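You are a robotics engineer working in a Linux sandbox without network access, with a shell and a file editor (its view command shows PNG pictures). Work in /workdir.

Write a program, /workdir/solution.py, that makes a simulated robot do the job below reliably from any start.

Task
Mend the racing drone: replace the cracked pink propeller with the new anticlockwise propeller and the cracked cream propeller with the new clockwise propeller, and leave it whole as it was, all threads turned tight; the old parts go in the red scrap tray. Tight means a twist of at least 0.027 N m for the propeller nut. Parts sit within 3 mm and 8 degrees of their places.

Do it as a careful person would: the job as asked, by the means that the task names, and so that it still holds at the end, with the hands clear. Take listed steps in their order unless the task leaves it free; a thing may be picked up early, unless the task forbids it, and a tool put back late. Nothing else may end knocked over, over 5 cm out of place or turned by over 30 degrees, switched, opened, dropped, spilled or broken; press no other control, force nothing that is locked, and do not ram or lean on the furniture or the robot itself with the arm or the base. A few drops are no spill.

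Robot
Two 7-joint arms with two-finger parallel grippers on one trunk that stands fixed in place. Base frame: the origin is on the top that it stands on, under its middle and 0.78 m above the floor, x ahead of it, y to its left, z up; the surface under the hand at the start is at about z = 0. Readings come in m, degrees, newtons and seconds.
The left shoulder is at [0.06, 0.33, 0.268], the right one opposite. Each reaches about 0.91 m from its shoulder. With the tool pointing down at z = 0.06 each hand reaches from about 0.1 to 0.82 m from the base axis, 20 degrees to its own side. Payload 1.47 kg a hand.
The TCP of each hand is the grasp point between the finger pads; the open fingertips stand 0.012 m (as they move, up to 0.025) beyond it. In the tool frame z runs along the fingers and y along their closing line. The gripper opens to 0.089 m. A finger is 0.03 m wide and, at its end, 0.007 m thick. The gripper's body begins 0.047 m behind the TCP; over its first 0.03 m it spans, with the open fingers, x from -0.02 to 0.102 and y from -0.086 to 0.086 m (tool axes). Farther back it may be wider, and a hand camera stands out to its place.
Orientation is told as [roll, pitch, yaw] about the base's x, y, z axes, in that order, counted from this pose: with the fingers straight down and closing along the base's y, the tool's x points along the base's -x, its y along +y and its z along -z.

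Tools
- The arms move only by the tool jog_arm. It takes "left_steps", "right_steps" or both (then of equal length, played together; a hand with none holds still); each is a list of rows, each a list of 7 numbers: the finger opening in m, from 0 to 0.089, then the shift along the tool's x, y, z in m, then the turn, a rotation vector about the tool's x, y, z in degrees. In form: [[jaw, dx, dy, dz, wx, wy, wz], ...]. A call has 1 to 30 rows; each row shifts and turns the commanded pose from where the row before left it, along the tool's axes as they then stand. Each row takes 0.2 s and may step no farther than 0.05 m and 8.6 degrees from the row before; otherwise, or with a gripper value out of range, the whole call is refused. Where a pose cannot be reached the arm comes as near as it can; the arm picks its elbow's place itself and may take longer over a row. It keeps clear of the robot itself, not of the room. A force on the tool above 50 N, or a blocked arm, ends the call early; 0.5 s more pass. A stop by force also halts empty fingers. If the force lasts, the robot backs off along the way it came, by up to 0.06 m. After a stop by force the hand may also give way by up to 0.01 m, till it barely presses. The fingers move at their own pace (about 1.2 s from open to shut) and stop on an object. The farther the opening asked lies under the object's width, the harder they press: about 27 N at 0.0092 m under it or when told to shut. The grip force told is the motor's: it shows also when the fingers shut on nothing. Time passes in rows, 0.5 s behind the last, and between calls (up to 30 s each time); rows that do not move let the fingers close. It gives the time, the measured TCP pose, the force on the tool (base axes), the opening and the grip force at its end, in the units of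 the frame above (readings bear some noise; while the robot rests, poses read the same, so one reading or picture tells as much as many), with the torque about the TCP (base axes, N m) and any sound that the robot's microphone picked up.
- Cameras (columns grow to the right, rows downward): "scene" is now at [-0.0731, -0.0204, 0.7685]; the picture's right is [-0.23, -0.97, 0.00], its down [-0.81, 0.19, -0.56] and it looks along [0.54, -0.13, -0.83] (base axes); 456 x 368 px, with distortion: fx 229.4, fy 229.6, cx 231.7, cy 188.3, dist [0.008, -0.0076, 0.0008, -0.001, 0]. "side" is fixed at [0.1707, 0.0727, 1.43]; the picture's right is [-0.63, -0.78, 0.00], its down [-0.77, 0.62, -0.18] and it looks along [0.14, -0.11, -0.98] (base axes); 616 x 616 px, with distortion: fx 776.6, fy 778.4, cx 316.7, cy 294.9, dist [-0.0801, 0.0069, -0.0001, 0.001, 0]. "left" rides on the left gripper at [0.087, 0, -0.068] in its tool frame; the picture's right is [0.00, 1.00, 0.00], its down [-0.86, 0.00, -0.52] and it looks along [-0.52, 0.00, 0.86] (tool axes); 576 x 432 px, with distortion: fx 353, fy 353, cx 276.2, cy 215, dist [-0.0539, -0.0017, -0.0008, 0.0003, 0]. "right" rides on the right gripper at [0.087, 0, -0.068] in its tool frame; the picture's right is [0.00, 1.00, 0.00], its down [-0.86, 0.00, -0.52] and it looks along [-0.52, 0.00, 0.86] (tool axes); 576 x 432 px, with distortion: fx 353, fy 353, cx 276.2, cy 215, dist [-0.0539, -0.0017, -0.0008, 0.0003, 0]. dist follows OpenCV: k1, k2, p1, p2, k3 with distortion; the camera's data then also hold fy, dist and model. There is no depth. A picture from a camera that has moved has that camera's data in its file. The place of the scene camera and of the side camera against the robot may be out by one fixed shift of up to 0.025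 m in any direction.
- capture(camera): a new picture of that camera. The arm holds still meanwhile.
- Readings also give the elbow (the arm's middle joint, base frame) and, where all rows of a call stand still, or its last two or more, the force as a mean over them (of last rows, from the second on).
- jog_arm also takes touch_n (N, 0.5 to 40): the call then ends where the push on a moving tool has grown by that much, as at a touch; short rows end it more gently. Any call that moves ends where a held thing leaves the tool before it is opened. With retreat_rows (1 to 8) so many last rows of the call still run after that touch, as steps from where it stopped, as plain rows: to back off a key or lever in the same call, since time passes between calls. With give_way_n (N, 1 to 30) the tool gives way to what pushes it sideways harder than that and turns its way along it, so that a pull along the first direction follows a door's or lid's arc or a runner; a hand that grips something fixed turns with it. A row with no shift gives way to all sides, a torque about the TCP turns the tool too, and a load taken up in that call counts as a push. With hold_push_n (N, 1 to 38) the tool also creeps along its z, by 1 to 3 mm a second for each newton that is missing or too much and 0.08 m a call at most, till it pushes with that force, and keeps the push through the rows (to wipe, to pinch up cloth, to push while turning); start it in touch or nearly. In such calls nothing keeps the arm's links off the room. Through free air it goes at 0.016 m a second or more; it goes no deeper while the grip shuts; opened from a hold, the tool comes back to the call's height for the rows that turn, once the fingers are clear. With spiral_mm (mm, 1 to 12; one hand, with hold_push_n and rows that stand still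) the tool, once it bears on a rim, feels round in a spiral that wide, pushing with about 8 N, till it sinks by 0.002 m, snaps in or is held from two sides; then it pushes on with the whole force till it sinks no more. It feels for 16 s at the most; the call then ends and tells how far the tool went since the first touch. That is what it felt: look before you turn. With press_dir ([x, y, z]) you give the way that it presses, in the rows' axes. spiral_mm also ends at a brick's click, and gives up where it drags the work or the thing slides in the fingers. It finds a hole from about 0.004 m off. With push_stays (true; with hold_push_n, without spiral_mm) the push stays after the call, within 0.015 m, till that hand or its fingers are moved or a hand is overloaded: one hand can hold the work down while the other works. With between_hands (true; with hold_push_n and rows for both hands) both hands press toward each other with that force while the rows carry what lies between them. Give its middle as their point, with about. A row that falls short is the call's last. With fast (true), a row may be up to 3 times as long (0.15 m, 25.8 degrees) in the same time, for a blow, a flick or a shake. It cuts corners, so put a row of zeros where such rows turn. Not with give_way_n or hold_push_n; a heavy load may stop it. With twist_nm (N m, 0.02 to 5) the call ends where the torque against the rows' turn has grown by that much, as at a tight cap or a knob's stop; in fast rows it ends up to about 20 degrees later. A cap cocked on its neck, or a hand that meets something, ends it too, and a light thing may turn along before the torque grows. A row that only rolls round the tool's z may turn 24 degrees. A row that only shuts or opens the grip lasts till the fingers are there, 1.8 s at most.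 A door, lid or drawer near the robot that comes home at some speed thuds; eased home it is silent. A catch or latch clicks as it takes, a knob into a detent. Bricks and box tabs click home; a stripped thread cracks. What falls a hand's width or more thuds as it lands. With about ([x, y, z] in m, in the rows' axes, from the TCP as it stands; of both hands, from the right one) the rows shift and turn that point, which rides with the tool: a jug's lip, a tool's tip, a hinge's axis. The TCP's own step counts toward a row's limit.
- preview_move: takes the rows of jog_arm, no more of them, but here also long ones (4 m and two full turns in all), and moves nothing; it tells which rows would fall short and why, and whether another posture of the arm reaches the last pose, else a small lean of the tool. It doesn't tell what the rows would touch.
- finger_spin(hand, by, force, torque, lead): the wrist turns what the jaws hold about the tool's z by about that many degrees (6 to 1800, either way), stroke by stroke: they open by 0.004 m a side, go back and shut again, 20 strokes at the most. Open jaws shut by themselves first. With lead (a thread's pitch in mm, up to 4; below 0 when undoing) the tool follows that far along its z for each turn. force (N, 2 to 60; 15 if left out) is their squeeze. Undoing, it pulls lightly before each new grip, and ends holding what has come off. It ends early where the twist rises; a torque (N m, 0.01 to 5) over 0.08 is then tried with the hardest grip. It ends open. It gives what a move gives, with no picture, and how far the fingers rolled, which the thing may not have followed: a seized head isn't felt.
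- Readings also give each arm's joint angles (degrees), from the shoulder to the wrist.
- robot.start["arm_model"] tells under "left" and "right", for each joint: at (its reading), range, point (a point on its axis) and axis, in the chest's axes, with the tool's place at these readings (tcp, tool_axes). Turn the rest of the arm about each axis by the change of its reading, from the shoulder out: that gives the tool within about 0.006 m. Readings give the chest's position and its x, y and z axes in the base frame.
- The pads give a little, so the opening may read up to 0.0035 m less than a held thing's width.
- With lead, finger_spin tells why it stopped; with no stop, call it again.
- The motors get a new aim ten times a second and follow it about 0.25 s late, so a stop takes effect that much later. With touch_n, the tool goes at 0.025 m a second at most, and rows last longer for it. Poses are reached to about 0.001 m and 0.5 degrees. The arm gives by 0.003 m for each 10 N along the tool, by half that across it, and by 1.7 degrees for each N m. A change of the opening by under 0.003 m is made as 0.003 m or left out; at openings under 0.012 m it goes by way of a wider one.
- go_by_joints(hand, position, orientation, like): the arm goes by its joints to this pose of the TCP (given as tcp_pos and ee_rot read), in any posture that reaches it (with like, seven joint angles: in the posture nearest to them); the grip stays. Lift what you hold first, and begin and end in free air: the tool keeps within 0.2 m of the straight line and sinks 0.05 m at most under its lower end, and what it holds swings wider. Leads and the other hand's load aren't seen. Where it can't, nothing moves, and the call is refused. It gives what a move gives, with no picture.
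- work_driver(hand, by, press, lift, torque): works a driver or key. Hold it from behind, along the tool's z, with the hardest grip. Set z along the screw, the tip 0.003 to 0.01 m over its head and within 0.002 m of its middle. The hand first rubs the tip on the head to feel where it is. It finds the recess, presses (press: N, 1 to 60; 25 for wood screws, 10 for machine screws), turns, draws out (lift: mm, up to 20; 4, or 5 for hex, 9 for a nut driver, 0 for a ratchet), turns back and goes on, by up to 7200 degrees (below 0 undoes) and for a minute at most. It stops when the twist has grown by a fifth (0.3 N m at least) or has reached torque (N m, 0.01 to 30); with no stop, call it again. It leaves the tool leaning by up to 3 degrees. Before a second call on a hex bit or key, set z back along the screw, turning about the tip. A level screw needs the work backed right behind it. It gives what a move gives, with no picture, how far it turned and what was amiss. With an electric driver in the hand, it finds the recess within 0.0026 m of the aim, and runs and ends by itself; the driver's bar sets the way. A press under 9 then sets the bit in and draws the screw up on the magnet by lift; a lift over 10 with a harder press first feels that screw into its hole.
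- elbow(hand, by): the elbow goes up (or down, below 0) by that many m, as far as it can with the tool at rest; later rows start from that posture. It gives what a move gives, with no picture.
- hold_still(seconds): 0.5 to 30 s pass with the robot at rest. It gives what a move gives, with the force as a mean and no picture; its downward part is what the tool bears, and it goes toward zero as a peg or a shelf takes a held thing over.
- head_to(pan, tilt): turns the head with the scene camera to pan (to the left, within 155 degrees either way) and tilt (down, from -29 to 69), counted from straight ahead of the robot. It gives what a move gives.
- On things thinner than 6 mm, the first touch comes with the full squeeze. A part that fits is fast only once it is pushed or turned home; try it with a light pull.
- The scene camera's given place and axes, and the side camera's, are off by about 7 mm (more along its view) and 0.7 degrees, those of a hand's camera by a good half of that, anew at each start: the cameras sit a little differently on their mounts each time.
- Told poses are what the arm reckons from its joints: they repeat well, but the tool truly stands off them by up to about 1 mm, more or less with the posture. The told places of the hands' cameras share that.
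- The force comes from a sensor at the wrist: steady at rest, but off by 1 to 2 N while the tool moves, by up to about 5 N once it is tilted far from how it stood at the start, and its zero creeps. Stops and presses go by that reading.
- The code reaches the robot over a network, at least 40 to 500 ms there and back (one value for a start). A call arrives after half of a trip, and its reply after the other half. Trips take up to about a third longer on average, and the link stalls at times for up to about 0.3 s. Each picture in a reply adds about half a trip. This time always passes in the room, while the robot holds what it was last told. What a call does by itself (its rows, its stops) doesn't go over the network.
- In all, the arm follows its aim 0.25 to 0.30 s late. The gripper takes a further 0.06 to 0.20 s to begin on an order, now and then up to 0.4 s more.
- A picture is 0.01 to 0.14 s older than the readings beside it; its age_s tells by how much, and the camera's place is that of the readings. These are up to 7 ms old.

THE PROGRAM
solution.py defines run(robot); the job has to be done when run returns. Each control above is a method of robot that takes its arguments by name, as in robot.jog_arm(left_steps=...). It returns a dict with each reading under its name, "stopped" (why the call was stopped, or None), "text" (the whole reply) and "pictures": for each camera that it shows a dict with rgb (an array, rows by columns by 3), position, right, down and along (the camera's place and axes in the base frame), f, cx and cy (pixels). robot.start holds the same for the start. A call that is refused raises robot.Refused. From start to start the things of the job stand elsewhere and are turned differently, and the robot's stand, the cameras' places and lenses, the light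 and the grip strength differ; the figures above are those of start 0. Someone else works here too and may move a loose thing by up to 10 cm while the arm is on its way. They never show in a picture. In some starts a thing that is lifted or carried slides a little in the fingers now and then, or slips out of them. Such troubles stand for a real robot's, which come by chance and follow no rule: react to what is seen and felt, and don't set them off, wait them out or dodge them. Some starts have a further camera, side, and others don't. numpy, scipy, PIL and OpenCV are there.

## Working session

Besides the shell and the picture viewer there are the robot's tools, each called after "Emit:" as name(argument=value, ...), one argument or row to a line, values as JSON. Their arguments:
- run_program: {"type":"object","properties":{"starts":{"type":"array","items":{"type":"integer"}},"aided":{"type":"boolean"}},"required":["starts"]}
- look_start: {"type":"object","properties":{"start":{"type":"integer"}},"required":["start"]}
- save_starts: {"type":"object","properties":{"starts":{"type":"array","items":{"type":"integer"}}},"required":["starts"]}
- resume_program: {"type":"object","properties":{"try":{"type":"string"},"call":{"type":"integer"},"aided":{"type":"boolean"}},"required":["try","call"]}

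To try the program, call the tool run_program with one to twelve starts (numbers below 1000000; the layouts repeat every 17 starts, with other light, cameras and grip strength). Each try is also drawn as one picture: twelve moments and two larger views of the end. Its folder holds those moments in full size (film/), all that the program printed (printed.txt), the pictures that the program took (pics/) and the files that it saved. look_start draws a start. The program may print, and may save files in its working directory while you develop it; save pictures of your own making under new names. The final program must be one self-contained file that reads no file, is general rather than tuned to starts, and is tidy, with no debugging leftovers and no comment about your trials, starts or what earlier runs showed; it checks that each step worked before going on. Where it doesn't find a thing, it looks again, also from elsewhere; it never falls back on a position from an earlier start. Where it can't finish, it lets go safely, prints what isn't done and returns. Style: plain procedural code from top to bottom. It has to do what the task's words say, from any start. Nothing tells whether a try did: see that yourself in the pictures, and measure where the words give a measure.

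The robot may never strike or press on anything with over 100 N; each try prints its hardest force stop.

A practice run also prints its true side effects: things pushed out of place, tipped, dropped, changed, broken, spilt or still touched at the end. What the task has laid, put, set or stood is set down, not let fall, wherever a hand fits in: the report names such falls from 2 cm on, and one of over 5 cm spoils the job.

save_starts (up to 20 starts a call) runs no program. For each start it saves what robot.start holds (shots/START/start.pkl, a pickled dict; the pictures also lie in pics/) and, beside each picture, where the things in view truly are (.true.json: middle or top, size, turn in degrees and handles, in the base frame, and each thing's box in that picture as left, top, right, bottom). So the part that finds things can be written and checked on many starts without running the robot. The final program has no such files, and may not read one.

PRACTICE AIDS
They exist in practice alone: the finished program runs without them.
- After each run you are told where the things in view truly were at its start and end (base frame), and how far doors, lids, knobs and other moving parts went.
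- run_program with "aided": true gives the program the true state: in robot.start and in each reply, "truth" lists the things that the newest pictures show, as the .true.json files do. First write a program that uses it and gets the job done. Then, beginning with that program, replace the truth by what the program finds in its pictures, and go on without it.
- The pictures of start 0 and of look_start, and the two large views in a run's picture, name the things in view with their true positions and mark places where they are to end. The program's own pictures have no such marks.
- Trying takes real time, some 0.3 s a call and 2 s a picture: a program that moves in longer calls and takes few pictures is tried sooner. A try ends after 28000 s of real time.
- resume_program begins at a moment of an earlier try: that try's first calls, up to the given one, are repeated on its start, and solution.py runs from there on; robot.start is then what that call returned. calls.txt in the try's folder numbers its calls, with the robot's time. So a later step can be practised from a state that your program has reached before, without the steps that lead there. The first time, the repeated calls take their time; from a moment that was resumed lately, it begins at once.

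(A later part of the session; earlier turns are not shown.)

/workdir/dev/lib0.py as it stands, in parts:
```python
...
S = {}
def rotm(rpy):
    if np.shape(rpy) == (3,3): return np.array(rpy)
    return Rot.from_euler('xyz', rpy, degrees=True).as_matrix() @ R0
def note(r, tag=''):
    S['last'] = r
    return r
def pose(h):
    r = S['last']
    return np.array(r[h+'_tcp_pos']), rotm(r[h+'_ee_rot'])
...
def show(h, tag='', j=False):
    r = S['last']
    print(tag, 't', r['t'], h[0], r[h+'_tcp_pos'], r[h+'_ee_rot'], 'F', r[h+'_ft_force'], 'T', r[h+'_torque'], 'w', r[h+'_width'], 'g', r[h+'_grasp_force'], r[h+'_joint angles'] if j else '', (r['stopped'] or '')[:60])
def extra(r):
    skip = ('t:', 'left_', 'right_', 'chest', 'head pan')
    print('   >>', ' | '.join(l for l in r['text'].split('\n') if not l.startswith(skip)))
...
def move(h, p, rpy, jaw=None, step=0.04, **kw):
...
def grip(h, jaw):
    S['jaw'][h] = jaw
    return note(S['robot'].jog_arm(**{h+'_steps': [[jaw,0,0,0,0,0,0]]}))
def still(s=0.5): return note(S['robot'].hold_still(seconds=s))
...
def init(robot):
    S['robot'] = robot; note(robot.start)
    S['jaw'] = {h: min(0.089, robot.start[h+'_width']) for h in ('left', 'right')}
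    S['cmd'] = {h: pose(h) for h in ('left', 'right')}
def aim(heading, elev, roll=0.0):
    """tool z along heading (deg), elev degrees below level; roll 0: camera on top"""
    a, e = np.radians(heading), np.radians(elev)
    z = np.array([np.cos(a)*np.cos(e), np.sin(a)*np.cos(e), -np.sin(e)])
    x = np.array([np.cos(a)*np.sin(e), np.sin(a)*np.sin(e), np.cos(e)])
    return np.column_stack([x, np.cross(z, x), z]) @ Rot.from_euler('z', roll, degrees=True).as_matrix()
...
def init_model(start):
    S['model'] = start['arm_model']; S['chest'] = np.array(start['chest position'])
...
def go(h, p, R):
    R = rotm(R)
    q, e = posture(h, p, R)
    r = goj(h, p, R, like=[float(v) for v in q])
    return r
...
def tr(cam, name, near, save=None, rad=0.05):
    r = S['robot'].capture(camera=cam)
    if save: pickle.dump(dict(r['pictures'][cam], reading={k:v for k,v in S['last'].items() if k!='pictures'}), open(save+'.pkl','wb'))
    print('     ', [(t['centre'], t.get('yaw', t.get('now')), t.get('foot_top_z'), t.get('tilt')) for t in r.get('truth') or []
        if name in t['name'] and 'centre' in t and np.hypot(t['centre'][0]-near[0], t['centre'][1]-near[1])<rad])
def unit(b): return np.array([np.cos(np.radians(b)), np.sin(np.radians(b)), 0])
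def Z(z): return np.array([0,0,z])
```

View /workdir/view/m.png

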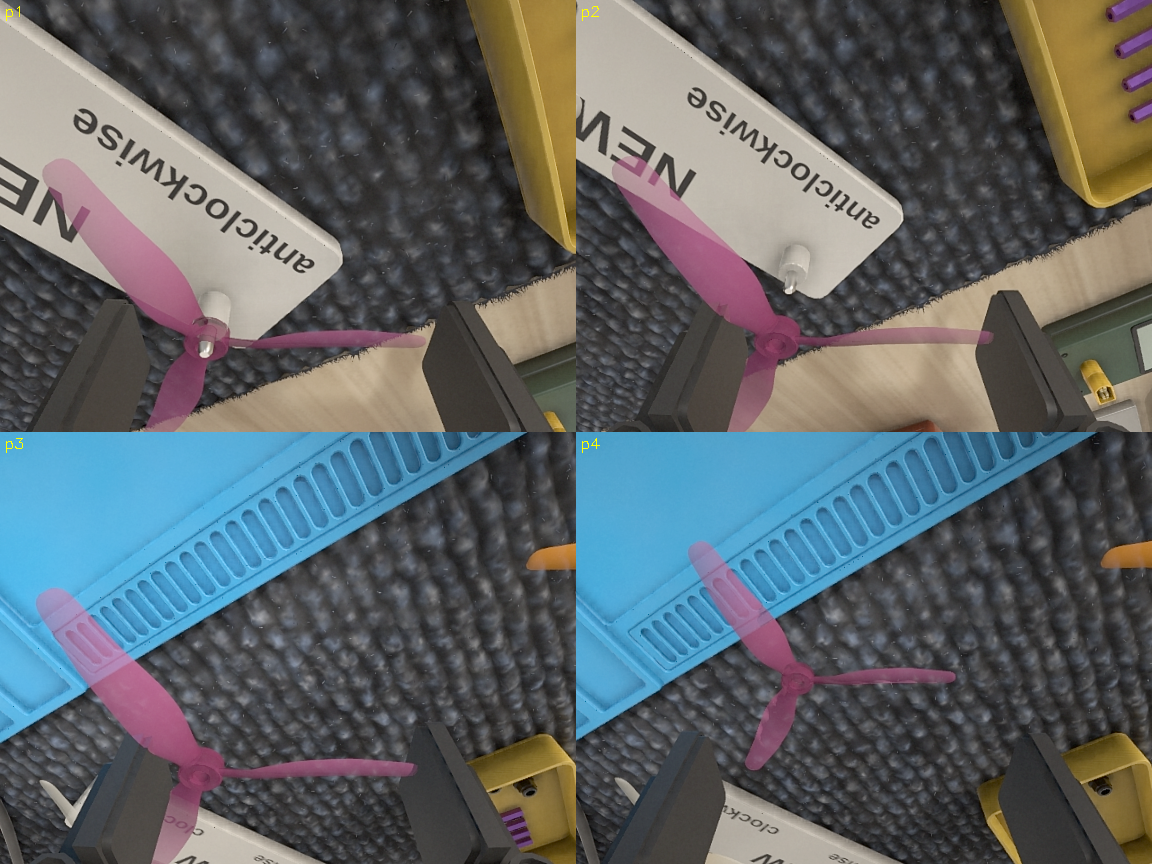

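```bash
cd /workdir; sed -n '1,3p;74,80p' runs/009_start0/calls.txt; cat > dev/e11.py <<'EOF'
def run(robot):
    init(robot); init_model(robot.start)
    h='right'; S['jaw'][h]=0.004; S['jaw']['left']=0
    M = np.array([0.339,-0.237,0])
    show(h); tr(h,'nut',M)
    move(h, M+Z(0.082), [0,0,220], step=0.002, touch_n=1.5); show(h,'lift'); tr(h,'nut',M,'n0')
    pl, Rl = pose('left')
    move('left', pl - 0.05*Rl[:,2]+[0,0,0.02], Rl)
    move('left', pl - 0.05*Rl[:,2]+[0,0.15,0.12], Rl)
    N = np.array([0.41,-0.335,0])
    move(h, N+Z(0.082), [0,0,160], step=0.02)
    move(h, N+Z(0.04), [0,0,160], step=0.02)
    move(h, N+Z(0.02), [0,0,160], step=0.001, touch_n=1.5); show(h,'down'); tr(h,'nut',N,'n1')
    grip(h,0.018); move(h, N+Z(0.09), [0,0,160]); tr(h,'nut',N,'n2')
    grip(h,0.089)
    b = -20+37.3-120   # blade pointing away from the frame
    u = unit(b); yaw=b-90+360
    C = M+0.027*u
    move(h, C+Z(0.09), [0,0,yaw]); show(h,'',True); tr(h,'cream',M,'o0')
    move(h, C+Z(0.06), [0,0,yaw]);
    move(h, C+Z(0.045), [0,0,yaw], step=0.002, touch_n=1.5); show(h); tr(h,'cream',M,'o1')
    grip(h,0.072); show(h,'grip'); tr(h,'cream',M)
    for z in (0.047,0.049,0.052,0.056,0.060,0.07):
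        move(h, C+Z(z), [0,0,yaw], step=0.002); show(h,'lift'); tr(h,'cream',M)
    tr(h,'cream',M,'o2')
    T = np.array([0.295,-0.505,0])+0.027*u
    move(h, T+Z(0.07), [0,0,yaw], step=0.02)
    move(h, T+Z(0.01), [0,0,yaw], step=0.002, touch_n=1.5); show(h,'down'); tr(h,'cream',T,'o3')
    grip(h,0.089); move(h, T+Z(0.12), [0,0,yaw]); tr(h,'cream',T,'o4')
    move(h, M+Z(0.12), [0,0,yaw]); tr(h,'motor',M,'o5')
    move(h, M+Z(0.08), [0,0,yaw]); tr(h,'motor',M,'o6')
    move(h, M+Z(0.15), [0,0,yaw])
    go('left', [0.3,0.35,0.25], [0,0,90]); show('left','',True)
    H = np.array([0.5575,0.1351,0]); u=unit(240); yaw=150
    C = H+0.027*u
    move(h, C+Z(0.13), [0,0,yaw]); show(h,'',True)
    move(h, C+Z(0.06), [0,0,yaw]); show(h,'',True)
    move(h, C+Z(0.034), [0,0,yaw], step=0.002, touch_n=1.5); show(h); tr(h,'clockwise p',H)
    grip(h,0.072); show(h,'grip'); tr(h,'clockwise p',H)
    move(h, C+Z(0.06), [0,0,yaw], step=0.004); move(h, C+Z(0.13), [0,0,yaw]); tr(h,'clockwise p',H,'q0')
    b=-20+37.3-120; u = unit(b); yaw=b-90+360
    C = M+0.027*u
    move(h, C+Z(0.13), [0,0,yaw]); move(h, C+Z(0.068), [0,0,yaw]); still(); show(h); tr(h,'clockwise p',M,'q1')
EOF
cat dev/lib0.py dev/e11.py > solution.py
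```

```text
1 2.1 s jog_arm
2 4.0 s jog_arm
3 6.2 s go_by_joints
74 142.3 s capture
75 147.2 s jog_arm
76 147.3 s capture
77 152.2 s jog_arm
78 152.3 s capture
79 157.2 s jog_arm
80 157.3 s capture
```

Emit:
resume_program(
  try="009_start0",
  call=76,
  aided=true,
)

```text
start 0: the program ran to its end; ended at 219 s after 58 calls; force stops 0; side effects: prop fr is still touched; picture: runs/012_start0/film.png
truly, at the start (base frame, m): clockwise propeller middle [0.461, -0.05, 0.035], turned -90.0 degrees; anticlockwise propeller middle [0.52, 0.27, 0.024], turned -70.0 degrees; anticlockwise propeller middle [0.332, -0.046, 0.035], turned -90.0 degrees; clockwise propeller middle [0.561, 0.146, 0.024], turned -70.0 degrees; propeller nut middle [0.472, -0.056, 0.041], turned -90.0 degrees; propeller nut middle [0.473, -0.234, 0.041], turned -90.0 degrees; propeller nut middle [0.336, -0.058, 0.041], turned -90.0 degrees; propeller nut middle [0.339, -0.237, 0.041], turned -90.0 degrees; cracked pink propeller middle [0.483, -0.238, 0.035], turned -90.0 degrees; cracked cream propeller middle [0.346, -0.228, 0.035], turned -90.0 degrees; red scrap tray top [0.295, -0.505, 0.004], turned -90.0 degrees; soldering iron middle [0.663, -0.542, 0.113], turned -91.0 degrees; red scrap tray middle [0.295, -0.505, 0.013], turned -90.0 degrees; soldering iron cord middle [0.485, -0.627, 0.037]; coiled cable middle [0.688, -0.394, 0.467], turned -4.0 degrees; drinking glass middle [0.605, -0.438, 0.052], turned -90.0 degrees
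truly, at the end (base frame, m): clockwise propeller middle [0.46, -0.05, 0.035], turned -89.0 degrees; anticlockwise propeller middle [0.521, 0.269, 0.024], turned -71.0 degrees; anticlockwise propeller middle [0.331, -0.047, 0.035], turned -89.0 degrees; clockwise propeller middle [0.34, -0.227, 0.057], turned -54.0 degrees; propeller nut middle [0.334, -0.06, 0.041], turned -89.0 degrees; propeller nut middle [0.41, -0.336, 0.007], turned 100.0 degrees; cracked pink propeller middle [0.483, -0.238, 0.035], turned -89.0 degrees; cracked cream propeller middle [0.296, -0.497, 0.008], turned -57.0 degrees; red scrap tray top [0.295, -0.508, 0.004], turned -90.0 degrees; front left motor middle [0.339, -0.239, 0.022], turned to 33.9 degrees (shut 0.0, open 360.0); racing drone middle [0.402, -0.147, 0.047], turned -89.0 degrees; rear left motor middle [0.473, -0.234, 0.022], turned to -0.0 degrees (shut 0.0, open 360.0); silicone repair mat middle [0.433, -0.166, 0.004], turned -90.0 degrees; battery connector middle [0.414, -0.11, 0.055], turned to 67.1 degrees (shut 0.0, open 82.0); front right motor middle [0.334, -0.06, 0.022], turned to 0.0 degrees (shut 0.0, open 360.0); rear right motor middle [0.47, -0.056, 0.022], turned to 0.0 degrees (shut 0.0, open 360.0)
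truly, parts that move: front left motor turns from 0 (shut) to 360 (open) degrees: 37.3 at the start, 33.9 to 38 on the way, 33.9 at the end; rear left motor turns from 0 (shut) to 360 (open) degrees: -0 at the start, -0 to -0 on the way, -0 at the end; battery connector turns from 0 (shut) to 82 (open) degrees: 67.1 at the start, 67.1 to 67.1 on the way, 67.1 at the end; front right motor turns from 0 (shut) to 360 (open) degrees: -0 at the start, -0 to -0 on the way, 0 at the end; rear right motor turns from 0 (shut) to 360 (open) degrees: -0 at the start, -0 to -0 on the way, 0 at the end; first screw box lid turns from 0 (shut) to 150 (open) degrees: -0 at the start, -0 to -0 on the way, -0 at the end; second screw box lid turns from 0 (shut) to 150 (open) degrees: -0 at the start, -0 to -0 on the way, -0 at the end; third screw box lid turns from 0 (shut) to 150 (open) degrees: -0 at the start, -0 to -0 on the way, -0 at the end
[0.3, 0.6, -2.1] T [-0.07, 0.0, 0.0] w 0.0793 g 15.6  
      [([0.339, -0.228, 0.035], -55.0, [0.031, 0.039], 0)]
lift t 173.0 r [0.3339, -0.263, 0.0489] [0.0, -0.1, 167.2] F [-0.3, -0.2, -0.1] T [-0.02, -0.01, 0.0] w 0.0793 g 16.2  
      [([0.34, -0.227, 0.038], -55.0, [0.034, 0.043], 0)]
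lift t 174.3 r [0.3332, -0.2629, 0.0517] [0.1, -0.1, 167.2] F [-0.3, 0.3, -0.4] T [-0.05, -0.05, 0.0] w 0.0793 g 16.0  
      [([0.34, -0.227, 0.041], -55.0, [0.037, 0.045], 0)]
lift t 175.7 r [0.3332, -0.2631, 0.0555] [0.1, -0.1, 167.2] F [-0.1, 0.0, -0.3] T [0.0, -0.03, -0.01] w 0.0793 g 15.8  
      [([0.34, -0.227, 0.045], -55.0, [0.041, 0.049], 0)]
lift t 176.9 r [0.3332, -0.263, 0.0596] [0.0, -0.1, 167.2] F [-0.5, 0.0, -0.1] T [0.0, -0.07, -0.01] w 0.0793 g 16.2  
      [([0.34, -0.227, 0.049], -55.0, [0.045, 0.053], 0)]
lift t 179.0 r [0.3327, -0.2629, 0.0692] [0.0, -0.1, 167.2] F [0.1, 0.2, -0.3] T [-0.03, 0.01, -0.01] w 0.0793 g 16.0  
      [([0.339, -0.227, 0.059], -55.0, [0.054, 0.063], 0)]
      [([0.339, -0.227, 0.059], -55.0, [0.055, 0.063], 0)]
down t 187.5 r [0.2879, -0.5318, 0.0333] [0.1, -0.1, 167.2] F [-0.1, -0.6, 1.0] T [-0.05, 0.0, 0.0] w 0.0793 g 16.2  stopped in row 21 (right hand): the force on the tool change
      [([0.295, -0.496, 0.023], -55.0, [0.018, 0.027], 0)]
      [([0.296, -0.497, 0.008], -57.0, [0.004, 0.012], 0)]
      [([0.339, -0.239, 0.022], 33.9, None, None)]
      [([0.339, -0.239, 0.022], 33.9, None, None)]
 t 200.6 l [0.3001, 0.3495, 0.2496] [0.1, 0.0, 89.9] F [0.5, -0.6, 0.0] T [0.09, 0.09, -0.01] w 0.0 g 21.9 [-3.2, -48.8, -1.1, 152.2, -0.9, 76.7, -93.8] 
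 t 203.4 r [0.5443, 0.1127, 0.1314] [0.2, 0.1, 149.9] F [0.3, 0.2, 0.1] T [-0.02, 0.03, -0.01] w 0.0889 g 0.0 [31.0, 43.8, 17.6, 71.4, -13.3, 66.9, 79.4] 
 t 204.5 r [0.5439, 0.1131, 0.0615] [0.0, 0.0, 150.0] F [-0.1, 0.5, 0.4] T [-0.07, -0.03, -0.01] w 0.0889 g 0.1 [31.3, 48.4, 16.3, 75.5, -14.3, 58.1, 79.9] 
 t 207.8 r [0.5437, 0.1126, 0.0351] [0.0, -0.1, 150.0] F [-0.1, 0.1, -0.1] T [0.0, -0.01, 0.0] w 0.0889 g 0.1  
      [([0.561, 0.146, 0.024], -70.0, [0.02, 0.028], 0)]
grip t 210.0 r [0.5438, 0.1126, 0.0352] [-0.1, -0.1, 150.0] F [-0.3, 0.1, 0.3] T [-0.02, -0.04, 0.0] w 0.0788 g 16.3  
      [([0.561, 0.145, 0.024], -72.0, [0.017, 0.031], 2)]
      [([0.561, 0.145, 0.12], -72.0, [0.112, 0.127], 2)]
 t 218.8 r [0.3326, -0.2622, 0.0686] [0.1, 0.0, 167.1] F [0.0, 0.1, 0.0] T [-0.01, -0.01, 0.0] w 0.0788 g 16.2  
      [([0.34, -0.227, 0.057], -54.0, [0.05, 0.065], 2)]
```

```bash
cd /workdir; d=$(ls -d runs/* | tail -1); echo $d; head -30 $d/printed.txt | cut -c1-170; tail -1 $d/calls.txt; cd $d; python3 ../../dev/mont.py n0.pkl n2.pkl o1.pkl o4.pkl o6.pkl q1.pkl -c 3 -g 0.7 -s 0.85
```

```text
runs/012_start0
 t 147.3 r [0.3389, -0.2367, 0.0706] [0.1, 0.0, -139.8] F [0.0, 0.2, -0.5] T [-0.02, -0.01, 0.0] w 0.0081 g 20.4  
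      [([0.339, -0.237, 0.047], 160.0, [0.043, 0.05], 0)]
lift t 149.4 r [0.3391, -0.2371, 0.0814] [0.1, 0.0, -140.0] F [-0.3, -0.2, -0.4] T [0.03, -0.05, 0.0] w 0.0081 g 20.8  
      [([0.339, -0.237, 0.058], 160.0, [0.054, 0.061], 0)]
down t 159.0 r [0.4099, -0.3356, 0.0305] [-0.1, 0.0, 159.9] F [0.0, -0.4, -0.2] T [0.05, -0.01, 0.0] w 0.0081 g 20.6  stopped in row 12 (right hand): the force on the too
      [([0.41, -0.335, 0.007], 100.0, [0.003, 0.01], 0)]
      [([0.41, -0.335, 0.007], 100.0, [0.003, 0.01], 0)]
 t 165.0 r [0.333, -0.263, 0.0901] [0.2, -0.1, 167.2] F [-0.4, 0.0, -0.4] T [0.0, -0.06, 0.0] w 0.0889 g 0.0 [12.6, -23.2, 1.4, 165.0, 0.7, 38.4, 26.1] 
      [([0.34, -0.226, 0.035], -54.0, [0.031, 0.039], 0)]
 t 168.3 r [0.3328, -0.2626, 0.0446] [0.1, -0.2, 167.2] F [0.0, 0.0, 0.1] T [0.01, 0.0, 0.0] w 0.0889 g 0.1  
      [([0.34, -0.226, 0.035], -54.0, [0.031, 0.039], 0)]
grip t 170.6 r [0.3334, -0.2622, 0.0452] [0.0, -0.1, 167.3] F [-0.1, 3.5, 2.5] T [-0.03, 0.04, 0.03] w 0.0793 g 16.0  
      [([0.34, -0.226, 0.035], -55.0, [0.031, 0.039], 0)]
lift t 171.8 r [0.3327, -0.2635, 0.0455] [0.1, -0.2, 167.2] F [0.3, 0.6, -2.1] T [-0.07, 0.0, 0.0] w 0.0793 g 15.6  
      [([0.339, -0.228, 0.035], -55.0, [0.031, 0.039], 0)]
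lift t 173.0 r [0.3339, -0.263, 0.0489] [0.0, -0.1, 167.2] F [-0.3, -0.2, -0.1] T [-0.02, -0.01, 0.0] w 0.0793 g 16.2  
      [([0.34, -0.227, 0.038], -55.0, [0.034, 0.043], 0)]
lift t 174.3 r [0.3332, -0.2629, 0.0517] [0.1, -0.1, 167.2] F [-0.3, 0.3, -0.4] T [-0.05, -0.05, 0.0] w 0.0793 g 16.0  
      [([0.34, -0.227, 0.041], -55.0, [0.037, 0.045], 0)]
lift t 175.7 r [0.3332, -0.2631, 0.0555] [0.1, -0.1, 167.2] F [-0.1, 0.0, -0.3] T [0.0, -0.03, -0.01] w 0.0793 g 15.8  
      [([0.34, -0.227, 0.045], -55.0, [0.041, 0.049], 0)]
lift t 176.9 r [0.3332, -0.263, 0.0596] [0.0, -0.1, 167.2] F [-0.5, 0.0, -0.1] T [0.0, -0.07, -0.01] w 0.0793 g 16.2  
      [([0.34, -0.227, 0.049], -55.0, [0.045, 0.053], 0)]
lift t 179.0 r [0.3327, -0.2629, 0.0692] [0.0, -0.1, 167.2] F [0.1, 0.2, -0.3] T [-0.03, 0.01, -0.01] w 0.0793 g 16.0  
      [([0.339, -0.227, 0.059], -55.0, [0.054, 0.063], 0)]
      [([0.339, -0.227, 0.059], -55.0, [0.055, 0.063], 0)]
down t 187.5 r [0.2879, -0.5318, 0.0333] [0.1, -0.1, 167.2] F [-0.1, -0.6, 1.0] T [-0.05, 0.0, 0.0] w 0.0793 g 16.2  stopped in row 21 (right hand): the force on the tool
      [([0.295, -0.496, 0.023], -55.0, [0.018, 0.027], 0)]
      [([0.296, -0.497, 0.008], -57.0, [0.004, 0.012], 0)]
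      [([0.339, -0.239, 0.022], 33.9, None, None)]
134 219.0 s capture
```

View /workdir/view/m.png

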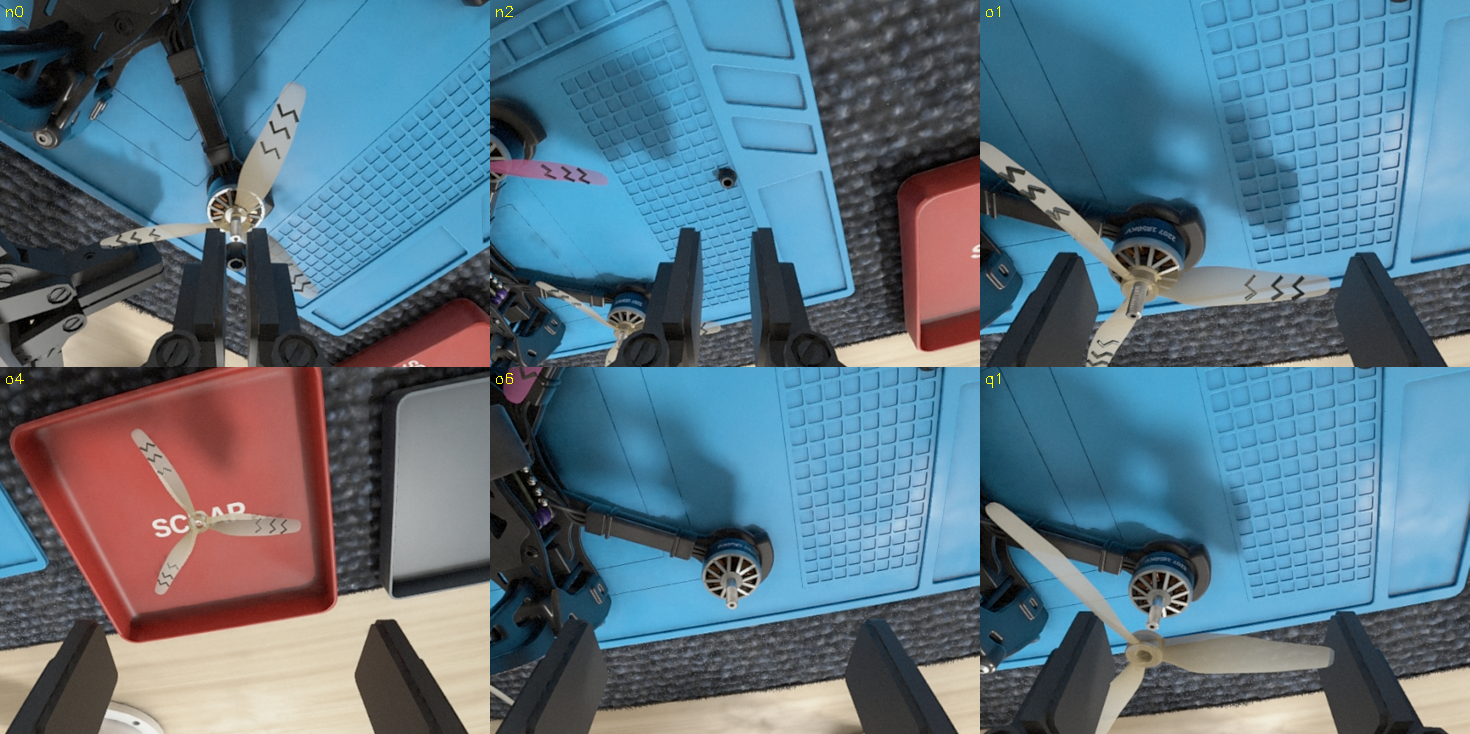

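```bash
cd /workdir; cat > dev/e12.py <<'EOF'
def run(robot):
    init(robot); init_model(robot.start)
    h='right'; S['jaw'][h]=0.072; S['jaw']['left']=0
    M = np.array([0.339,-0.239,0])
    p,R = pose(h); C=np.array([p[0]-0.0005,p[1]-0.0005,0])
    for i in range(4):
        r=move(h, C+Z(0.040), R, step=0.001, touch_n=[1.5,2,3,4][i]); show(h,'down'); tr(h,'clockwise p',M,'i%d'%i)
        if r['right_tcp_pos'][2]<0.047 and r['right_ft_force'][2]>4: break
    grip(h,0.089); show(h,'open'); tr(h,'clockwise p',M)
    move(h, C+Z(0.09), R); tr(h,'clockwise p',M,'i5')
    N = np.array([0.41,-0.3355,0])
    grip(h,0.018)
    move(h, N+Z(0.09), [0,0,160]); move(h, N+Z(0.04), [0,0,160]);  move(h, N+Z(0.0305), [0,0,160], step=0.002, touch_n=1.5)
    grip(h,0.004); show(h,'grip'); tr(h,'nut',N)
    move(h, N+Z(0.085), [0,0,160], step=0.01); move(h, M+Z(0.085), [0,0,220], step=0.02); still(); show(h); tr(h,'nut',M,'i6')
EOF
cat dev/lib0.py dev/e12.py > solution.py
```

```text
(no output)
```

Emit:
resume_program(
  try="012_start0",
  call=134,
  aided=true,
)

```text
start 0: the program ran to its end; ended at 246 s after 22 calls; force stops 0; side effects: nut fr is still touched; picture: runs/013_start0/film.png
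truly, at the start (base frame, m): clockwise propeller middle [0.461, -0.05, 0.035], turned -90.0 degrees; anticlockwise propeller middle [0.52, 0.27, 0.024], turned -70.0 degrees; anticlockwise propeller middle [0.332, -0.046, 0.035], turned -90.0 degrees; clockwise propeller middle [0.561, 0.146, 0.024], turned -70.0 degrees; propeller nut middle [0.472, -0.056, 0.041], turned -90.0 degrees; propeller nut middle [0.473, -0.234, 0.041], turned -90.0 degrees; propeller nut middle [0.336, -0.058, 0.041], turned -90.0 degrees; propeller nut middle [0.339, -0.237, 0.041], turned -90.0 degrees; cracked pink propeller middle [0.483, -0.238, 0.035], turned -90.0 degrees; cracked cream propeller middle [0.346, -0.228, 0.035], turned -90.0 degrees; red scrap tray top [0.295, -0.505, 0.004], turned -90.0 degrees; soldering iron middle [0.663, -0.542, 0.113], turned -91.0 degrees; red scrap tray middle [0.295, -0.505, 0.013], turned -90.0 degrees; soldering iron cord middle [0.485, -0.627, 0.037]; coiled cable middle [0.688, -0.394, 0.467], turned -4.0 degrees; drinking glass middle [0.605, -0.438, 0.052], turned -90.0 degrees
truly, at the end (base frame, m): clockwise propeller middle [0.459, -0.05, 0.035], turned -90.0 degrees; anticlockwise propeller middle [0.52, 0.27, 0.024], turned -71.0 degrees; anticlockwise propeller middle [0.33, -0.047, 0.035], turned -90.0 degrees; clockwise propeller middle [0.339, -0.227, 0.036], turned -55.0 degrees; propeller nut middle [0.339, -0.239, 0.061], turned 161.0 degrees; cracked pink propeller middle [0.482, -0.239, 0.035], turned -90.0 degrees; cracked cream propeller middle [0.295, -0.498, 0.008], turned -56.0 degrees; red scrap tray top [0.295, -0.508, 0.004], turned -90.0 degrees; front left motor middle [0.338, -0.238, 0.022], turned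 to 33.6 degrees (shut 0.0, open 360.0); racing drone middle [0.402, -0.147, 0.047], turned -90.0 degrees; rear left motor middle [0.472, -0.234, 0.022], turned to 0.0 degrees (shut 0.0, open 360.0); battery connector middle [0.414, -0.11, 0.055], turned to 67.1 degrees (shut 0.0, open 82.0); silicone repair mat middle [0.433, -0.166, 0.004], turned -90.0 degrees; front right motor middle [0.334, -0.059, 0.022], turned to 0.0 degrees (shut 0.0, open 360.0); rear right motor middle [0.47, -0.056, 0.022], turned to 0.0 degrees (shut 0.0, open 360.0); standoff middle [0.367, 0.285, 0.004], turned -90.0 degrees
truly, parts that move: front left motor turns from 0 (shut) to 360 (open) degrees: 37.2 at the start, 33.6 to 37.2 on the way, 33.6 at the end; rear left motor turns from 0 (shut) to 360 (open) degrees: 0 at the start, 0 to 0 on the way, 0 at the end; battery connector turns from 0 (shut) to 82 (open) degrees: 67.1 at the start, 67.1 to 67.1 on the way, 67.1 at the end; front right motor turns from 0 (shut) to 360 (open) degrees: 0 at the start, 0 to 0 on the way, 0 at the end; rear right motor turns from 0 (shut) to 360 (open) degrees: 0 at the start, 0 to 0 on the way, 0 at the end; first screw box lid turns from 0 (shut) to 150 (open) degrees: -0 at the start, -0 to -0 on the way, -0 at the end; second screw box lid turns from 0 (shut) to 150 (open) degrees: -0 at the start, -0 to -0 on the way, -0 at the end; third screw box lid turns from 0 (shut) to 150 (open) degrees: -0 at the start, -0 to -0 on the way, -0 at the end
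down t 222.7 r [0.334, -0.2629, 0.0619] [-0.2, 0.0, 167.3] F [-0.4, -0.1, 0.1] T [0.02, -0.06, 0.0] w 0.0785 g 15.6  stopped in row 9 (right hand): the force on the tool changed
      [([0.34, -0.227, 0.05], -55.0, [0.04, 0.06], 5)]
down t 226.2 r [0.3322, -0.2626, 0.0503] [-0.2, 0.0, 167.3] F [0.5, 0.5, -0.5] T [-0.03, -0.04, -0.01] w 0.0785 g 15.9  stopped in row 14 (right hand): the force on the tool change
      [([0.338, -0.227, 0.038], -55.0, [0.028, 0.048], 5)]
down t 228.0 r [0.333, -0.2625, 0.0493] [-0.6, 0.2, 167.3] F [-0.6, 0.0, 1.1] T [0.01, -0.05, 0.01] w 0.0785 g 15.4  stopped in row 5 (right hand): the force on the tool changed
      [([0.339, -0.227, 0.038], -55.0, [0.028, 0.047], 4)]
down t 229.7 r [0.3328, -0.2623, 0.0488] [-0.3, 0.1, 167.4] F [-0.8, -1.1, 2.3] T [0.14, -0.15, 0.0] w 0.0785 g 15.4  stopped in row 4 (right hand): the force on the tool changed
      [([0.339, -0.227, 0.037], -55.0, [0.027, 0.047], 5)]
open t 231.1 r [0.3323, -0.2621, 0.0486] [0.2, 0.1, 167.4] F [-0.4, 0.3, 0.3] T [-0.04, -0.06, 0.0] w 0.0884 g 0.1  
      [([0.339, -0.227, 0.036], -55.0, [0.032, 0.04], 0)]
      [([0.339, -0.227, 0.036], -55.0, [0.032, 0.04], 0)]
grip t 239.9 r [0.4091, -0.3357, 0.0301] [0.4, 0.0, 160.1] F [-0.7, 0.2, -0.2] T [-0.02, -0.1, 0.01] w 0.0081 g 21.0  
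      [([0.41, -0.336, 0.007], 101.0, [0.003, 0.011], 1)]
 t 245.5 r [0.3387, -0.2392, 0.0842] [0.2, -0.4, -140.1] F [-0.3, 0.5, 0.2] T [-0.08, -0.05, 0.0] w 0.0081 g 20.8  
      [([0.339, -0.239, 0.061], 161.0, [0.057, 0.065], 1)]
```

```bash
cd /workdir; sed -n '135,160p' runs/013_start0/calls.txt | tr '\n' ';'; cat > dev/e13.py <<'EOF'
def run(robot):
    init(robot); init_model(robot.start)
    h='right'; S['jaw'][h]=0.072; S['jaw']['left']=0
    M = np.array([0.3385,-0.2385,0])
    p,R = pose(h); C=np.array([p[0],p[1],0])
    for i in range(6):
        p,_ = S['cmd'][h]
        r=move(h, p-Z(0.001), R); show(h,'down'); extra(r); tr(h,'clockwise p',M)
        if r['right_ft_force'][2]>9: break
    grip(h,0.089); show(h,'open'); tr(h,'clockwise p',M)
    move(h, C+Z(0.09), R); tr(h,'clockwise p',M,'i5')
    grip(h,0.008)
    move(h, M+Z(0.09), R); move(h, M+Z(0.07), R)
    move(h, M+Z(0.055), R, step=0.001, touch_n=2); show(h,'touch'); tr(h,'clockwise p',M)
    for i in range(6):
        p,_ = S['cmd'][h]
        r=move(h, p-Z(0.001), R); show(h,'down'); extra(r); tr(h,'clockwise p',M)
        if r['right_ft_force'][2]>9: break
    move(h, M+Z(0.09), R); tr(h,'clockwise p',M,'i5')
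EOF
cat dev/lib0.py dev/e13.py > solution.py
```

```text
135 222.7 s jog_arm;136 222.8 s capture;137 226.2 s jog_arm;138 226.3 s capture;139 228.0 s jog_arm;140 228.1 s capture;141 229.7 s jog_arm;142 229.8 s capture;143 231.1 s jog_arm;144 231.2 s capture;145 232.3 s jog_arm;146 232.4 s capture;147 234.4 s jog_arm;148 235.6 s jog_arm;149 236.7 s jog_arm;150 238.4 s jog_arm;151 239.9 s jog_arm;152 240.0 s capture;153 242.1 s jog_arm;154 244.3 s jog_arm;155 245.5 s hold_still;156 245.6 s capture;
```

Emit:
resume_program(
  try="013_start0",
  call=142,
  aided=true,
)

```text
start 0: the program ran to its end; ended at 253 s after 33 calls; force stops 0; side effects: none; picture: runs/014_start0/film.png
truly, at the start (base frame, m): clockwise propeller middle [0.461, -0.05, 0.035], turned -90.0 degrees; anticlockwise propeller middle [0.52, 0.27, 0.024], turned -70.0 degrees; anticlockwise propeller middle [0.332, -0.046, 0.035], turned -90.0 degrees; clockwise propeller middle [0.561, 0.146, 0.024], turned -70.0 degrees; propeller nut middle [0.472, -0.056, 0.041], turned -90.0 degrees; propeller nut middle [0.473, -0.234, 0.041], turned -90.0 degrees; propeller nut middle [0.336, -0.058, 0.041], turned -90.0 degrees; propeller nut middle [0.339, -0.237, 0.041], turned -90.0 degrees; cracked pink propeller middle [0.483, -0.238, 0.035], turned -90.0 degrees; cracked cream propeller middle [0.346, -0.228, 0.035], turned -90.0 degrees; red scrap tray top [0.295, -0.505, 0.004], turned -90.0 degrees; soldering iron middle [0.663, -0.542, 0.113], turned -91.0 degrees; red scrap tray middle [0.295, -0.505, 0.013], turned -90.0 degrees; soldering iron cord middle [0.485, -0.627, 0.037]; coiled cable middle [0.688, -0.394, 0.467], turned -4.0 degrees; drinking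 glass middle [0.605, -0.438, 0.052], turned -90.0 degrees
truly, at the end (base frame, m): clockwise propeller middle [0.459, -0.051, 0.035], turned -90.0 degrees; anticlockwise propeller middle [0.52, 0.27, 0.024], turned -71.0 degrees; anticlockwise propeller middle [0.33, -0.047, 0.035], turned -90.0 degrees; clockwise propeller middle [0.339, -0.227, 0.035], turned -56.0 degrees; propeller nut middle [0.41, -0.335, 0.007], turned 100.0 degrees; cracked pink propeller middle [0.482, -0.239, 0.035], turned -90.0 degrees; cracked cream propeller middle [0.295, -0.498, 0.008], turned -56.0 degrees; red scrap tray top [0.295, -0.508, 0.004], turned -90.0 degrees; front left motor middle [0.338, -0.238, 0.022], turned to 33.1 degrees (shut 0.0, open 360.0); racing drone middle [0.401, -0.148, 0.047], turned -90.0 degrees; rear left motor middle [0.472, -0.235, 0.022], turned to 0.0 degrees (shut 0.0, open 360.0); battery connector middle [0.413, -0.111, 0.055], turned to 67.1 degrees (shut 0.0, open 82.0); silicone repair mat middle [0.433, -0.166, 0.004], turned -90.0 degrees; front right motor middle [0.334, -0.059, 0.022], turned to 0.0 degrees (shut 0.0, open 360.0); rear right motor middle [0.47, -0.057, 0.022], turned to 0.0 degrees (shut 0.0, open 360.0); standoff middle [0.367, 0.285, 0.004], turned -90.0 degrees
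truly, parts that move: front left motor turns from 0 (shut) to 360 (open) degrees: 33.9 at the start, 32.9 to 34.6 on the way, 33.1 at the end; rear left motor turns from 0 (shut) to 360 (open) degrees: -0 at the start, -0 to -0 on the way, 0 at the end; battery connector turns from 0 (shut) to 82 (open) degrees: 67.1 at the start, 67.1 to 67.1 on the way, 67.1 at the end; front right motor turns from 0 (shut) to 360 (open) degrees: 0 at the start, 0 to 0 on the way, 0 at the end; rear right motor turns from 0 (shut) to 360 (open) degrees: 0 at the start, 0 to 0 on the way, 0 at the end
2623, 0.0465] [-0.6, 0.0, 167.4] F [-2.1, -1.5, 5.3] T [0.24, -0.1, 0.03] w 0.0785 g 15.6  
   >> right joints allow a turn about the tool's z of: [180.0, -250.0]
      [([0.339, -0.226, 0.035], -54.0, [0.025, 0.044], 4)]
down t 234.9 r [0.3329, -0.2622, 0.0458] [-0.6, 0.1, 167.4] F [-3.0, -1.9, 7.1] T [0.23, -0.15, 0.05] w 0.0785 g 16.2  
   >> right joints allow a turn about the tool's z of: [180.0, -250.0] | heard: snap
      [([0.339, -0.227, 0.034], -54.0, [0.025, 0.044], 4)]
down t 235.9 r [0.3329, -0.2622, 0.0458] [-0.7, 0.2, 167.3] F [-1.9, -2.8, 7.9] T [0.25, -0.12, 0.02] w 0.0785 g 16.0  
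   >> right joints allow a turn about the tool's z of: [180.0, -250.0]
      [([0.339, -0.227, 0.034], -55.0, [0.025, 0.043], 4)]
open t 237.8 r [0.3328, -0.2622, 0.0457] [-0.8, 0.2, 167.3] F [-0.3, 0.2, -0.2] T [-0.02, -0.05, 0.0] w 0.0884 g 0.1  
      [([0.339, -0.227, 0.035], -54.0, [0.031, 0.039], 0)]
      [([0.339, -0.227, 0.035], -54.0, [0.031, 0.039], 0)]
touch t 246.0 r [0.338, -0.239, 0.0637] [0.2, -0.2, 167.3] F [-0.8, 0.5, 0.6] T [-0.07, -0.03, 0.0] w 0.0081 g 0.0  stopped in row 9 (right hand): the force on the tool changed
      [([0.339, -0.227, 0.035], -55.0, [0.031, 0.039], 0)]
down t 247.1 r [0.3383, -0.239, 0.0635] [-0.4, 0.4, 167.3] F [-0.5, 0.5, 2.0] T [-0.08, -0.11, 0.0] w 0.0081 g 0.1  
   >> right joints allow a turn about the tool's z of: [190.0, -250.0]
      [([0.339, -0.227, 0.035], -55.0, [0.031, 0.039], 0)]
down t 248.1 r [0.3384, -0.2388, 0.0633] [-0.4, 0.4, 167.3] F [-2.0, 0.4, 5.5] T [-0.04, -0.1, 0.0] w 0.0081 g 0.1  
   >> right joints allow a turn about the tool's z of: [190.0, -250.0]
      [([0.339, -0.227, 0.035], -55.0, [0.031, 0.039], 0)]
down t 249.2 r [0.3384, -0.2388, 0.0633] [-0.4, 0.4, 167.3] F [-2.0, 0.6, 5.4] T [-0.07, -0.1, 0.0] w 0.0081 g 0.2  
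   >> right joints allow a turn about the tool's z of: [190.0, -250.0]
      [([0.339, -0.227, 0.035], -55.0, [0.031, 0.039], 0)]
down t 250.2 r [0.3383, -0.2385, 0.063] [-0.5, 0.4, 167.3] F [-3.4, 1.4, 8.5] T [0.01, -0.1, 0.0] w 0.0081 g 0.2  
   >> right joints allow a turn about the tool's z of: [190.0, -250.0]
      [([0.339, -0.227, 0.035], -55.0, [0.03, 0.039], 0)]
down t 251.3 r [0.3386, -0.2386, 0.0628] [-0.5, 0.5, 167.4] F [-3.8, 1.9, 10.3] T [0.04, -0.1, 0.01] w 0.0083 g 0.2  
   >> right joints allow a turn about the tool's z of: [190.0, -250.0]
      [([0.339, -0.227, 0.035], -56.0, [0.03, 0.039], 0)]
      [([0.339, -0.227, 0.035], -56.0, [0.031, 0.039], 0)]
```

```bash
cd /workdir; tail -1 runs/014_start0/calls.txt; cat > dev/e14.py <<'EOF'
def run(robot):
    init(robot); init_model(robot.start)
    h='right'; S['jaw'][h]=0.008; S['jaw']['left']=0
    M = np.array([0.3383,-0.2383,0])
    N = np.array([0.41,-0.3352,0])
    grip(h,0.018)
    move(h, N+Z(0.09), [0,0,160]); move(h, N+Z(0.04), [0,0,160]);  move(h, N+Z(0.0305), [0,0,160], step=0.002, touch_n=1.5)
    grip(h,0.004); show(h,'grip'); tr(h,'nut',N)
    move(h, N+Z(0.085), [0,0,160], step=0.01)
    R = aim(-50, 35)
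    tip = M+0.052*unit(180)+Z(0.024)
    p = tip - 0.025*R[:,2]
    r = go('left', p - 0.05*R[:,2] + [0,0,0.12], R)
    move('left', p - 0.05*R[:,2], R); move('left', p, R, step=0.005, touch_n=3); show('left')
    move(h, M+Z(0.085), [0,0,220], step=0.02); still(); show(h); tr(h,'nut',M,'i6')
    move(h, M+Z(0.06), [0,0,220], step=0.001, touch_n=1.5); show(h,'on'); tr(h,'nut',M,'i7')
    z0 = pose(h)[0][2]
    for k in range(24):
        p, R = pose(h)
        want = M+Z(max(0.065, z0-0.0005-k*0.0008/3))
        d = R.T @ (want-p)*0.6
        rows = [[0.004,0,0,0.0008/15,0,0,24]]*5
        if k: rows = [[0.016,0,0,0,0,0,0],[0.016,*d,0,0,0]] + [[0.016,0,0,0,0,0,-24]]*5 + [[0.016,0,0,0,0,0,0]] + [[0.004,0,0,0,0,0,0]] + rows
        r = note(robot.jog_arm(right_steps=rows, twist_nm=0.03)); print(k, r['right_tcp_pos'], r['right_ee_rot'][2], r['right_ft_force'], r['right_torque'][2], r['right_width'], (r['stopped'] or '')[:70], r.get('heard',''), end='')
        tr(h,'nut',M)
        if r['stopped']: break
EOF
cat dev/lib0.py dev/e14.py > solution.py
```

```text
175 252.6 s capture
```

Emit:
resume_program(
  try="014_start0",
  call=175,
  aided=true,
)

```text
start 0: the program ran to its end; ended at 281 s after 17 calls; force stops 0; side effects: nut fr is still touched; picture: runs/015_start0/film.png
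truly, at the start (base frame, m): clockwise propeller middle [0.461, -0.05, 0.035], turned -90.0 degrees; anticlockwise propeller middle [0.52, 0.27, 0.024], turned -70.0 degrees; anticlockwise propeller middle [0.332, -0.046, 0.035], turned -90.0 degrees; clockwise propeller middle [0.561, 0.146, 0.024], turned -70.0 degrees; propeller nut middle [0.472, -0.056, 0.041], turned -90.0 degrees; propeller nut middle [0.473, -0.234, 0.041], turned -90.0 degrees; propeller nut middle [0.336, -0.058, 0.041], turned -90.0 degrees; propeller nut middle [0.339, -0.237, 0.041], turned -90.0 degrees; cracked pink propeller middle [0.483, -0.238, 0.035], turned -90.0 degrees; cracked cream propeller middle [0.346, -0.228, 0.035], turned -90.0 degrees; red scrap tray top [0.295, -0.505, 0.004], turned -90.0 degrees; soldering iron middle [0.663, -0.542, 0.113], turned -91.0 degrees; red scrap tray middle [0.295, -0.505, 0.013], turned -90.0 degrees; soldering iron cord middle [0.485, -0.627, 0.037]; coiled cable middle [0.688, -0.394, 0.467], turned -4.0 degrees; drinking glass middle [0.605, -0.438, 0.052], turned -90.0 degrees
truly, at the end (base frame, m): clockwise propeller middle [0.459, -0.051, 0.035], turned -90.0 degrees; anticlockwise propeller middle [0.52, 0.27, 0.024], turned -71.0 degrees; anticlockwise propeller middle [0.33, -0.047, 0.035], turned -90.0 degrees; clockwise propeller middle [0.34, -0.227, 0.035], turned -64.0 degrees; propeller nut middle [0.339, -0.24, 0.05], turned 133.0 degrees; cracked pink propeller middle [0.482, -0.239, 0.035], turned -90.0 degrees; cracked cream propeller middle [0.295, -0.498, 0.008], turned -56.0 degrees; red scrap tray top [0.295, -0.508, 0.004], turned -90.0 degrees; front left motor middle [0.338, -0.238, 0.022], turned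 to 25.3 degrees (shut 0.0, open 360.0); racing drone middle [0.401, -0.148, 0.047], turned -90.0 degrees; rear left motor middle [0.472, -0.235, 0.022], turned to 0.0 degrees (shut 0.0, open 360.0); silicone repair mat middle [0.433, -0.166, 0.004], turned -90.0 degrees; battery connector middle [0.413, -0.111, 0.055], turned to 67.1 degrees (shut 0.0, open 82.0); front right motor middle [0.334, -0.059, 0.022], turned to -0.0 degrees (shut 0.0, open 360.0); rear right motor middle [0.47, -0.057, 0.022], turned to 0.0 degrees (shut 0.0, open 360.0); red scrap tray middle [0.295, -0.508, 0.013], turned -90.0 degrees
truly, parts that move: front left motor turns from 0 (shut) to 360 (open) degrees: 34.6 at the start, 25.3 to 34.6 on the way, 25.3 at the end; rear left motor turns from 0 (shut) to 360 (open) degrees: 0 at the start, 0 to 0 on the way, 0 at the end; battery connector turns from 0 (shut) to 82 (open) degrees: 67.1 at the start, 67.1 to 67.1 on the way, 67.1 at the end; front right motor turns from 0 (shut) to 360 (open) degrees: 0 at the start, 0 to 0 on the way, -0 at the end; rear right motor turns from 0 (shut) to 360 (open) degrees: 0 at the start, 0 to 0 on the way, 0 at the end; third screw box lid turns from 0 (shut) to 150 (open) degrees: -0 at the start, -0 to -0 on the way, -0 at the end
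grip t 261.1 r [0.4104, -0.3345, 0.0305] [0.0, -0.2, 159.9] F [-0.4, 0.1, -0.1] T [-0.01, -0.08, 0.0] w 0.0081 g 21.1  
      [([0.41, -0.334, 0.007], 100.0, [0.003, 0.01], 1)]
 t 272.4 l [0.2736, -0.2225, 0.0385] [0.1, 54.8, 130.1] F [0.4, -0.2, 0.2] T [0.04, 0.07, -0.05] w 0.0 g 22.0  
 t 275.8 r [0.3388, -0.2399, 0.0849] [-0.4, 0.3, -140.3] F [0.0, 0.4, -0.5] T [-0.05, 0.0, 0.0] w 0.0081 g 21.7  
      [([0.339, -0.24, 0.061], 160.0, [0.058, 0.065], 1)]
on t 279.2 r [0.3393, -0.2397, 0.074] [0.0, -0.1, -140.3] F [-0.3, 0.3, 0.1] T [-0.07, -0.02, 0.0] w 0.0081 g 21.9  stopped in row 13 (right hand): the force on the tool change
      [([0.339, -0.24, 0.05], 160.0, [0.047, 0.054], 1)]
0 [0.3394, -0.2398, 0.074] -167.0 [-0.2, 0.5, -0.2] 0.0 0.0081 stopped in row 3 (right hand): the torque grew by the amount asked; th       [([0.339, -0.24, 0.05], 133.0, [0.047, 0.054], 1)]
```

```bash
cd /workdir; tail -8 runs/015_start0/calls.txt | tr '\n' ';'; cat >> dev/lib0.py <<'EOF'
def settle(h, p, R, tol=0.00025, tries=6, ztol=0.0005):
    R = rotm(R); p = np.array(p)
    for i in range(tries):
        q, Q = pose(h)
        e = p - q; rv = Rot.from_matrix(Q.T @ R).as_rotvec(degrees=True)
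        if np.hypot(*e[:2]) < tol and abs(e[2]) < ztol and np.abs(rv[:2]).max() < 0.35 and abs(rv[2]) < 1: break
        note(S['robot'].jog_arm(**{h+'_steps': [[S['jaw'][h], *map(float, Q.T @ e*0.7), *map(float, rv*0.5)], [S['jaw'][h],0,0,0,0,0,0]]}))
    S['cmd'][h] = (p, R)
    return i
EOF
cat > dev/e15.py <<'EOF'
def run(robot):
    init(robot); init_model(robot.start)
    h='right'; S['jaw'][h]=0.004; S['jaw']['left']=0
    M = np.array([0.3383,-0.2383,0])
    for d in [(0,0),(0.5,0),(1,0),(1.5,0),(-0.5,0),(-1,0),(-1.5,0),(0,0.5),(0,1),(0,1.5),(0,-0.5),(0,-1),(0,-1.5)]:
        P = M+np.array([d[0],d[1],0])/1000
        move(h, P+Z(0.0755), [0,0,220]); n=settle(h, P+Z(0.0755), [0,0,220]); a=pose(h)[0]
        r=move(h, P+Z(0.066), [0,0,220], step=0.001, touch_n=1.5); print(d, n, ((a-M)*1000).round(1), ((pose(h)[0]-M)*1000).round(1), r['right_ft_force'], r.get('heard',''), end=''); tr(h,'nut',M)
        p,R=pose(h); move(h, [p[0],p[1],0.076], R, step=0.003)
EOF
cat dev/lib0.py dev/e15.py > solution.py
```

```text
185 272.4 s jog_arm;186 274.7 s jog_arm;187 275.8 s hold_still;188 275.9 s capture;189 279.2 s jog_arm;190 279.3 s capture;191 280.5 s jog_arm;192 280.6 s capture;
```

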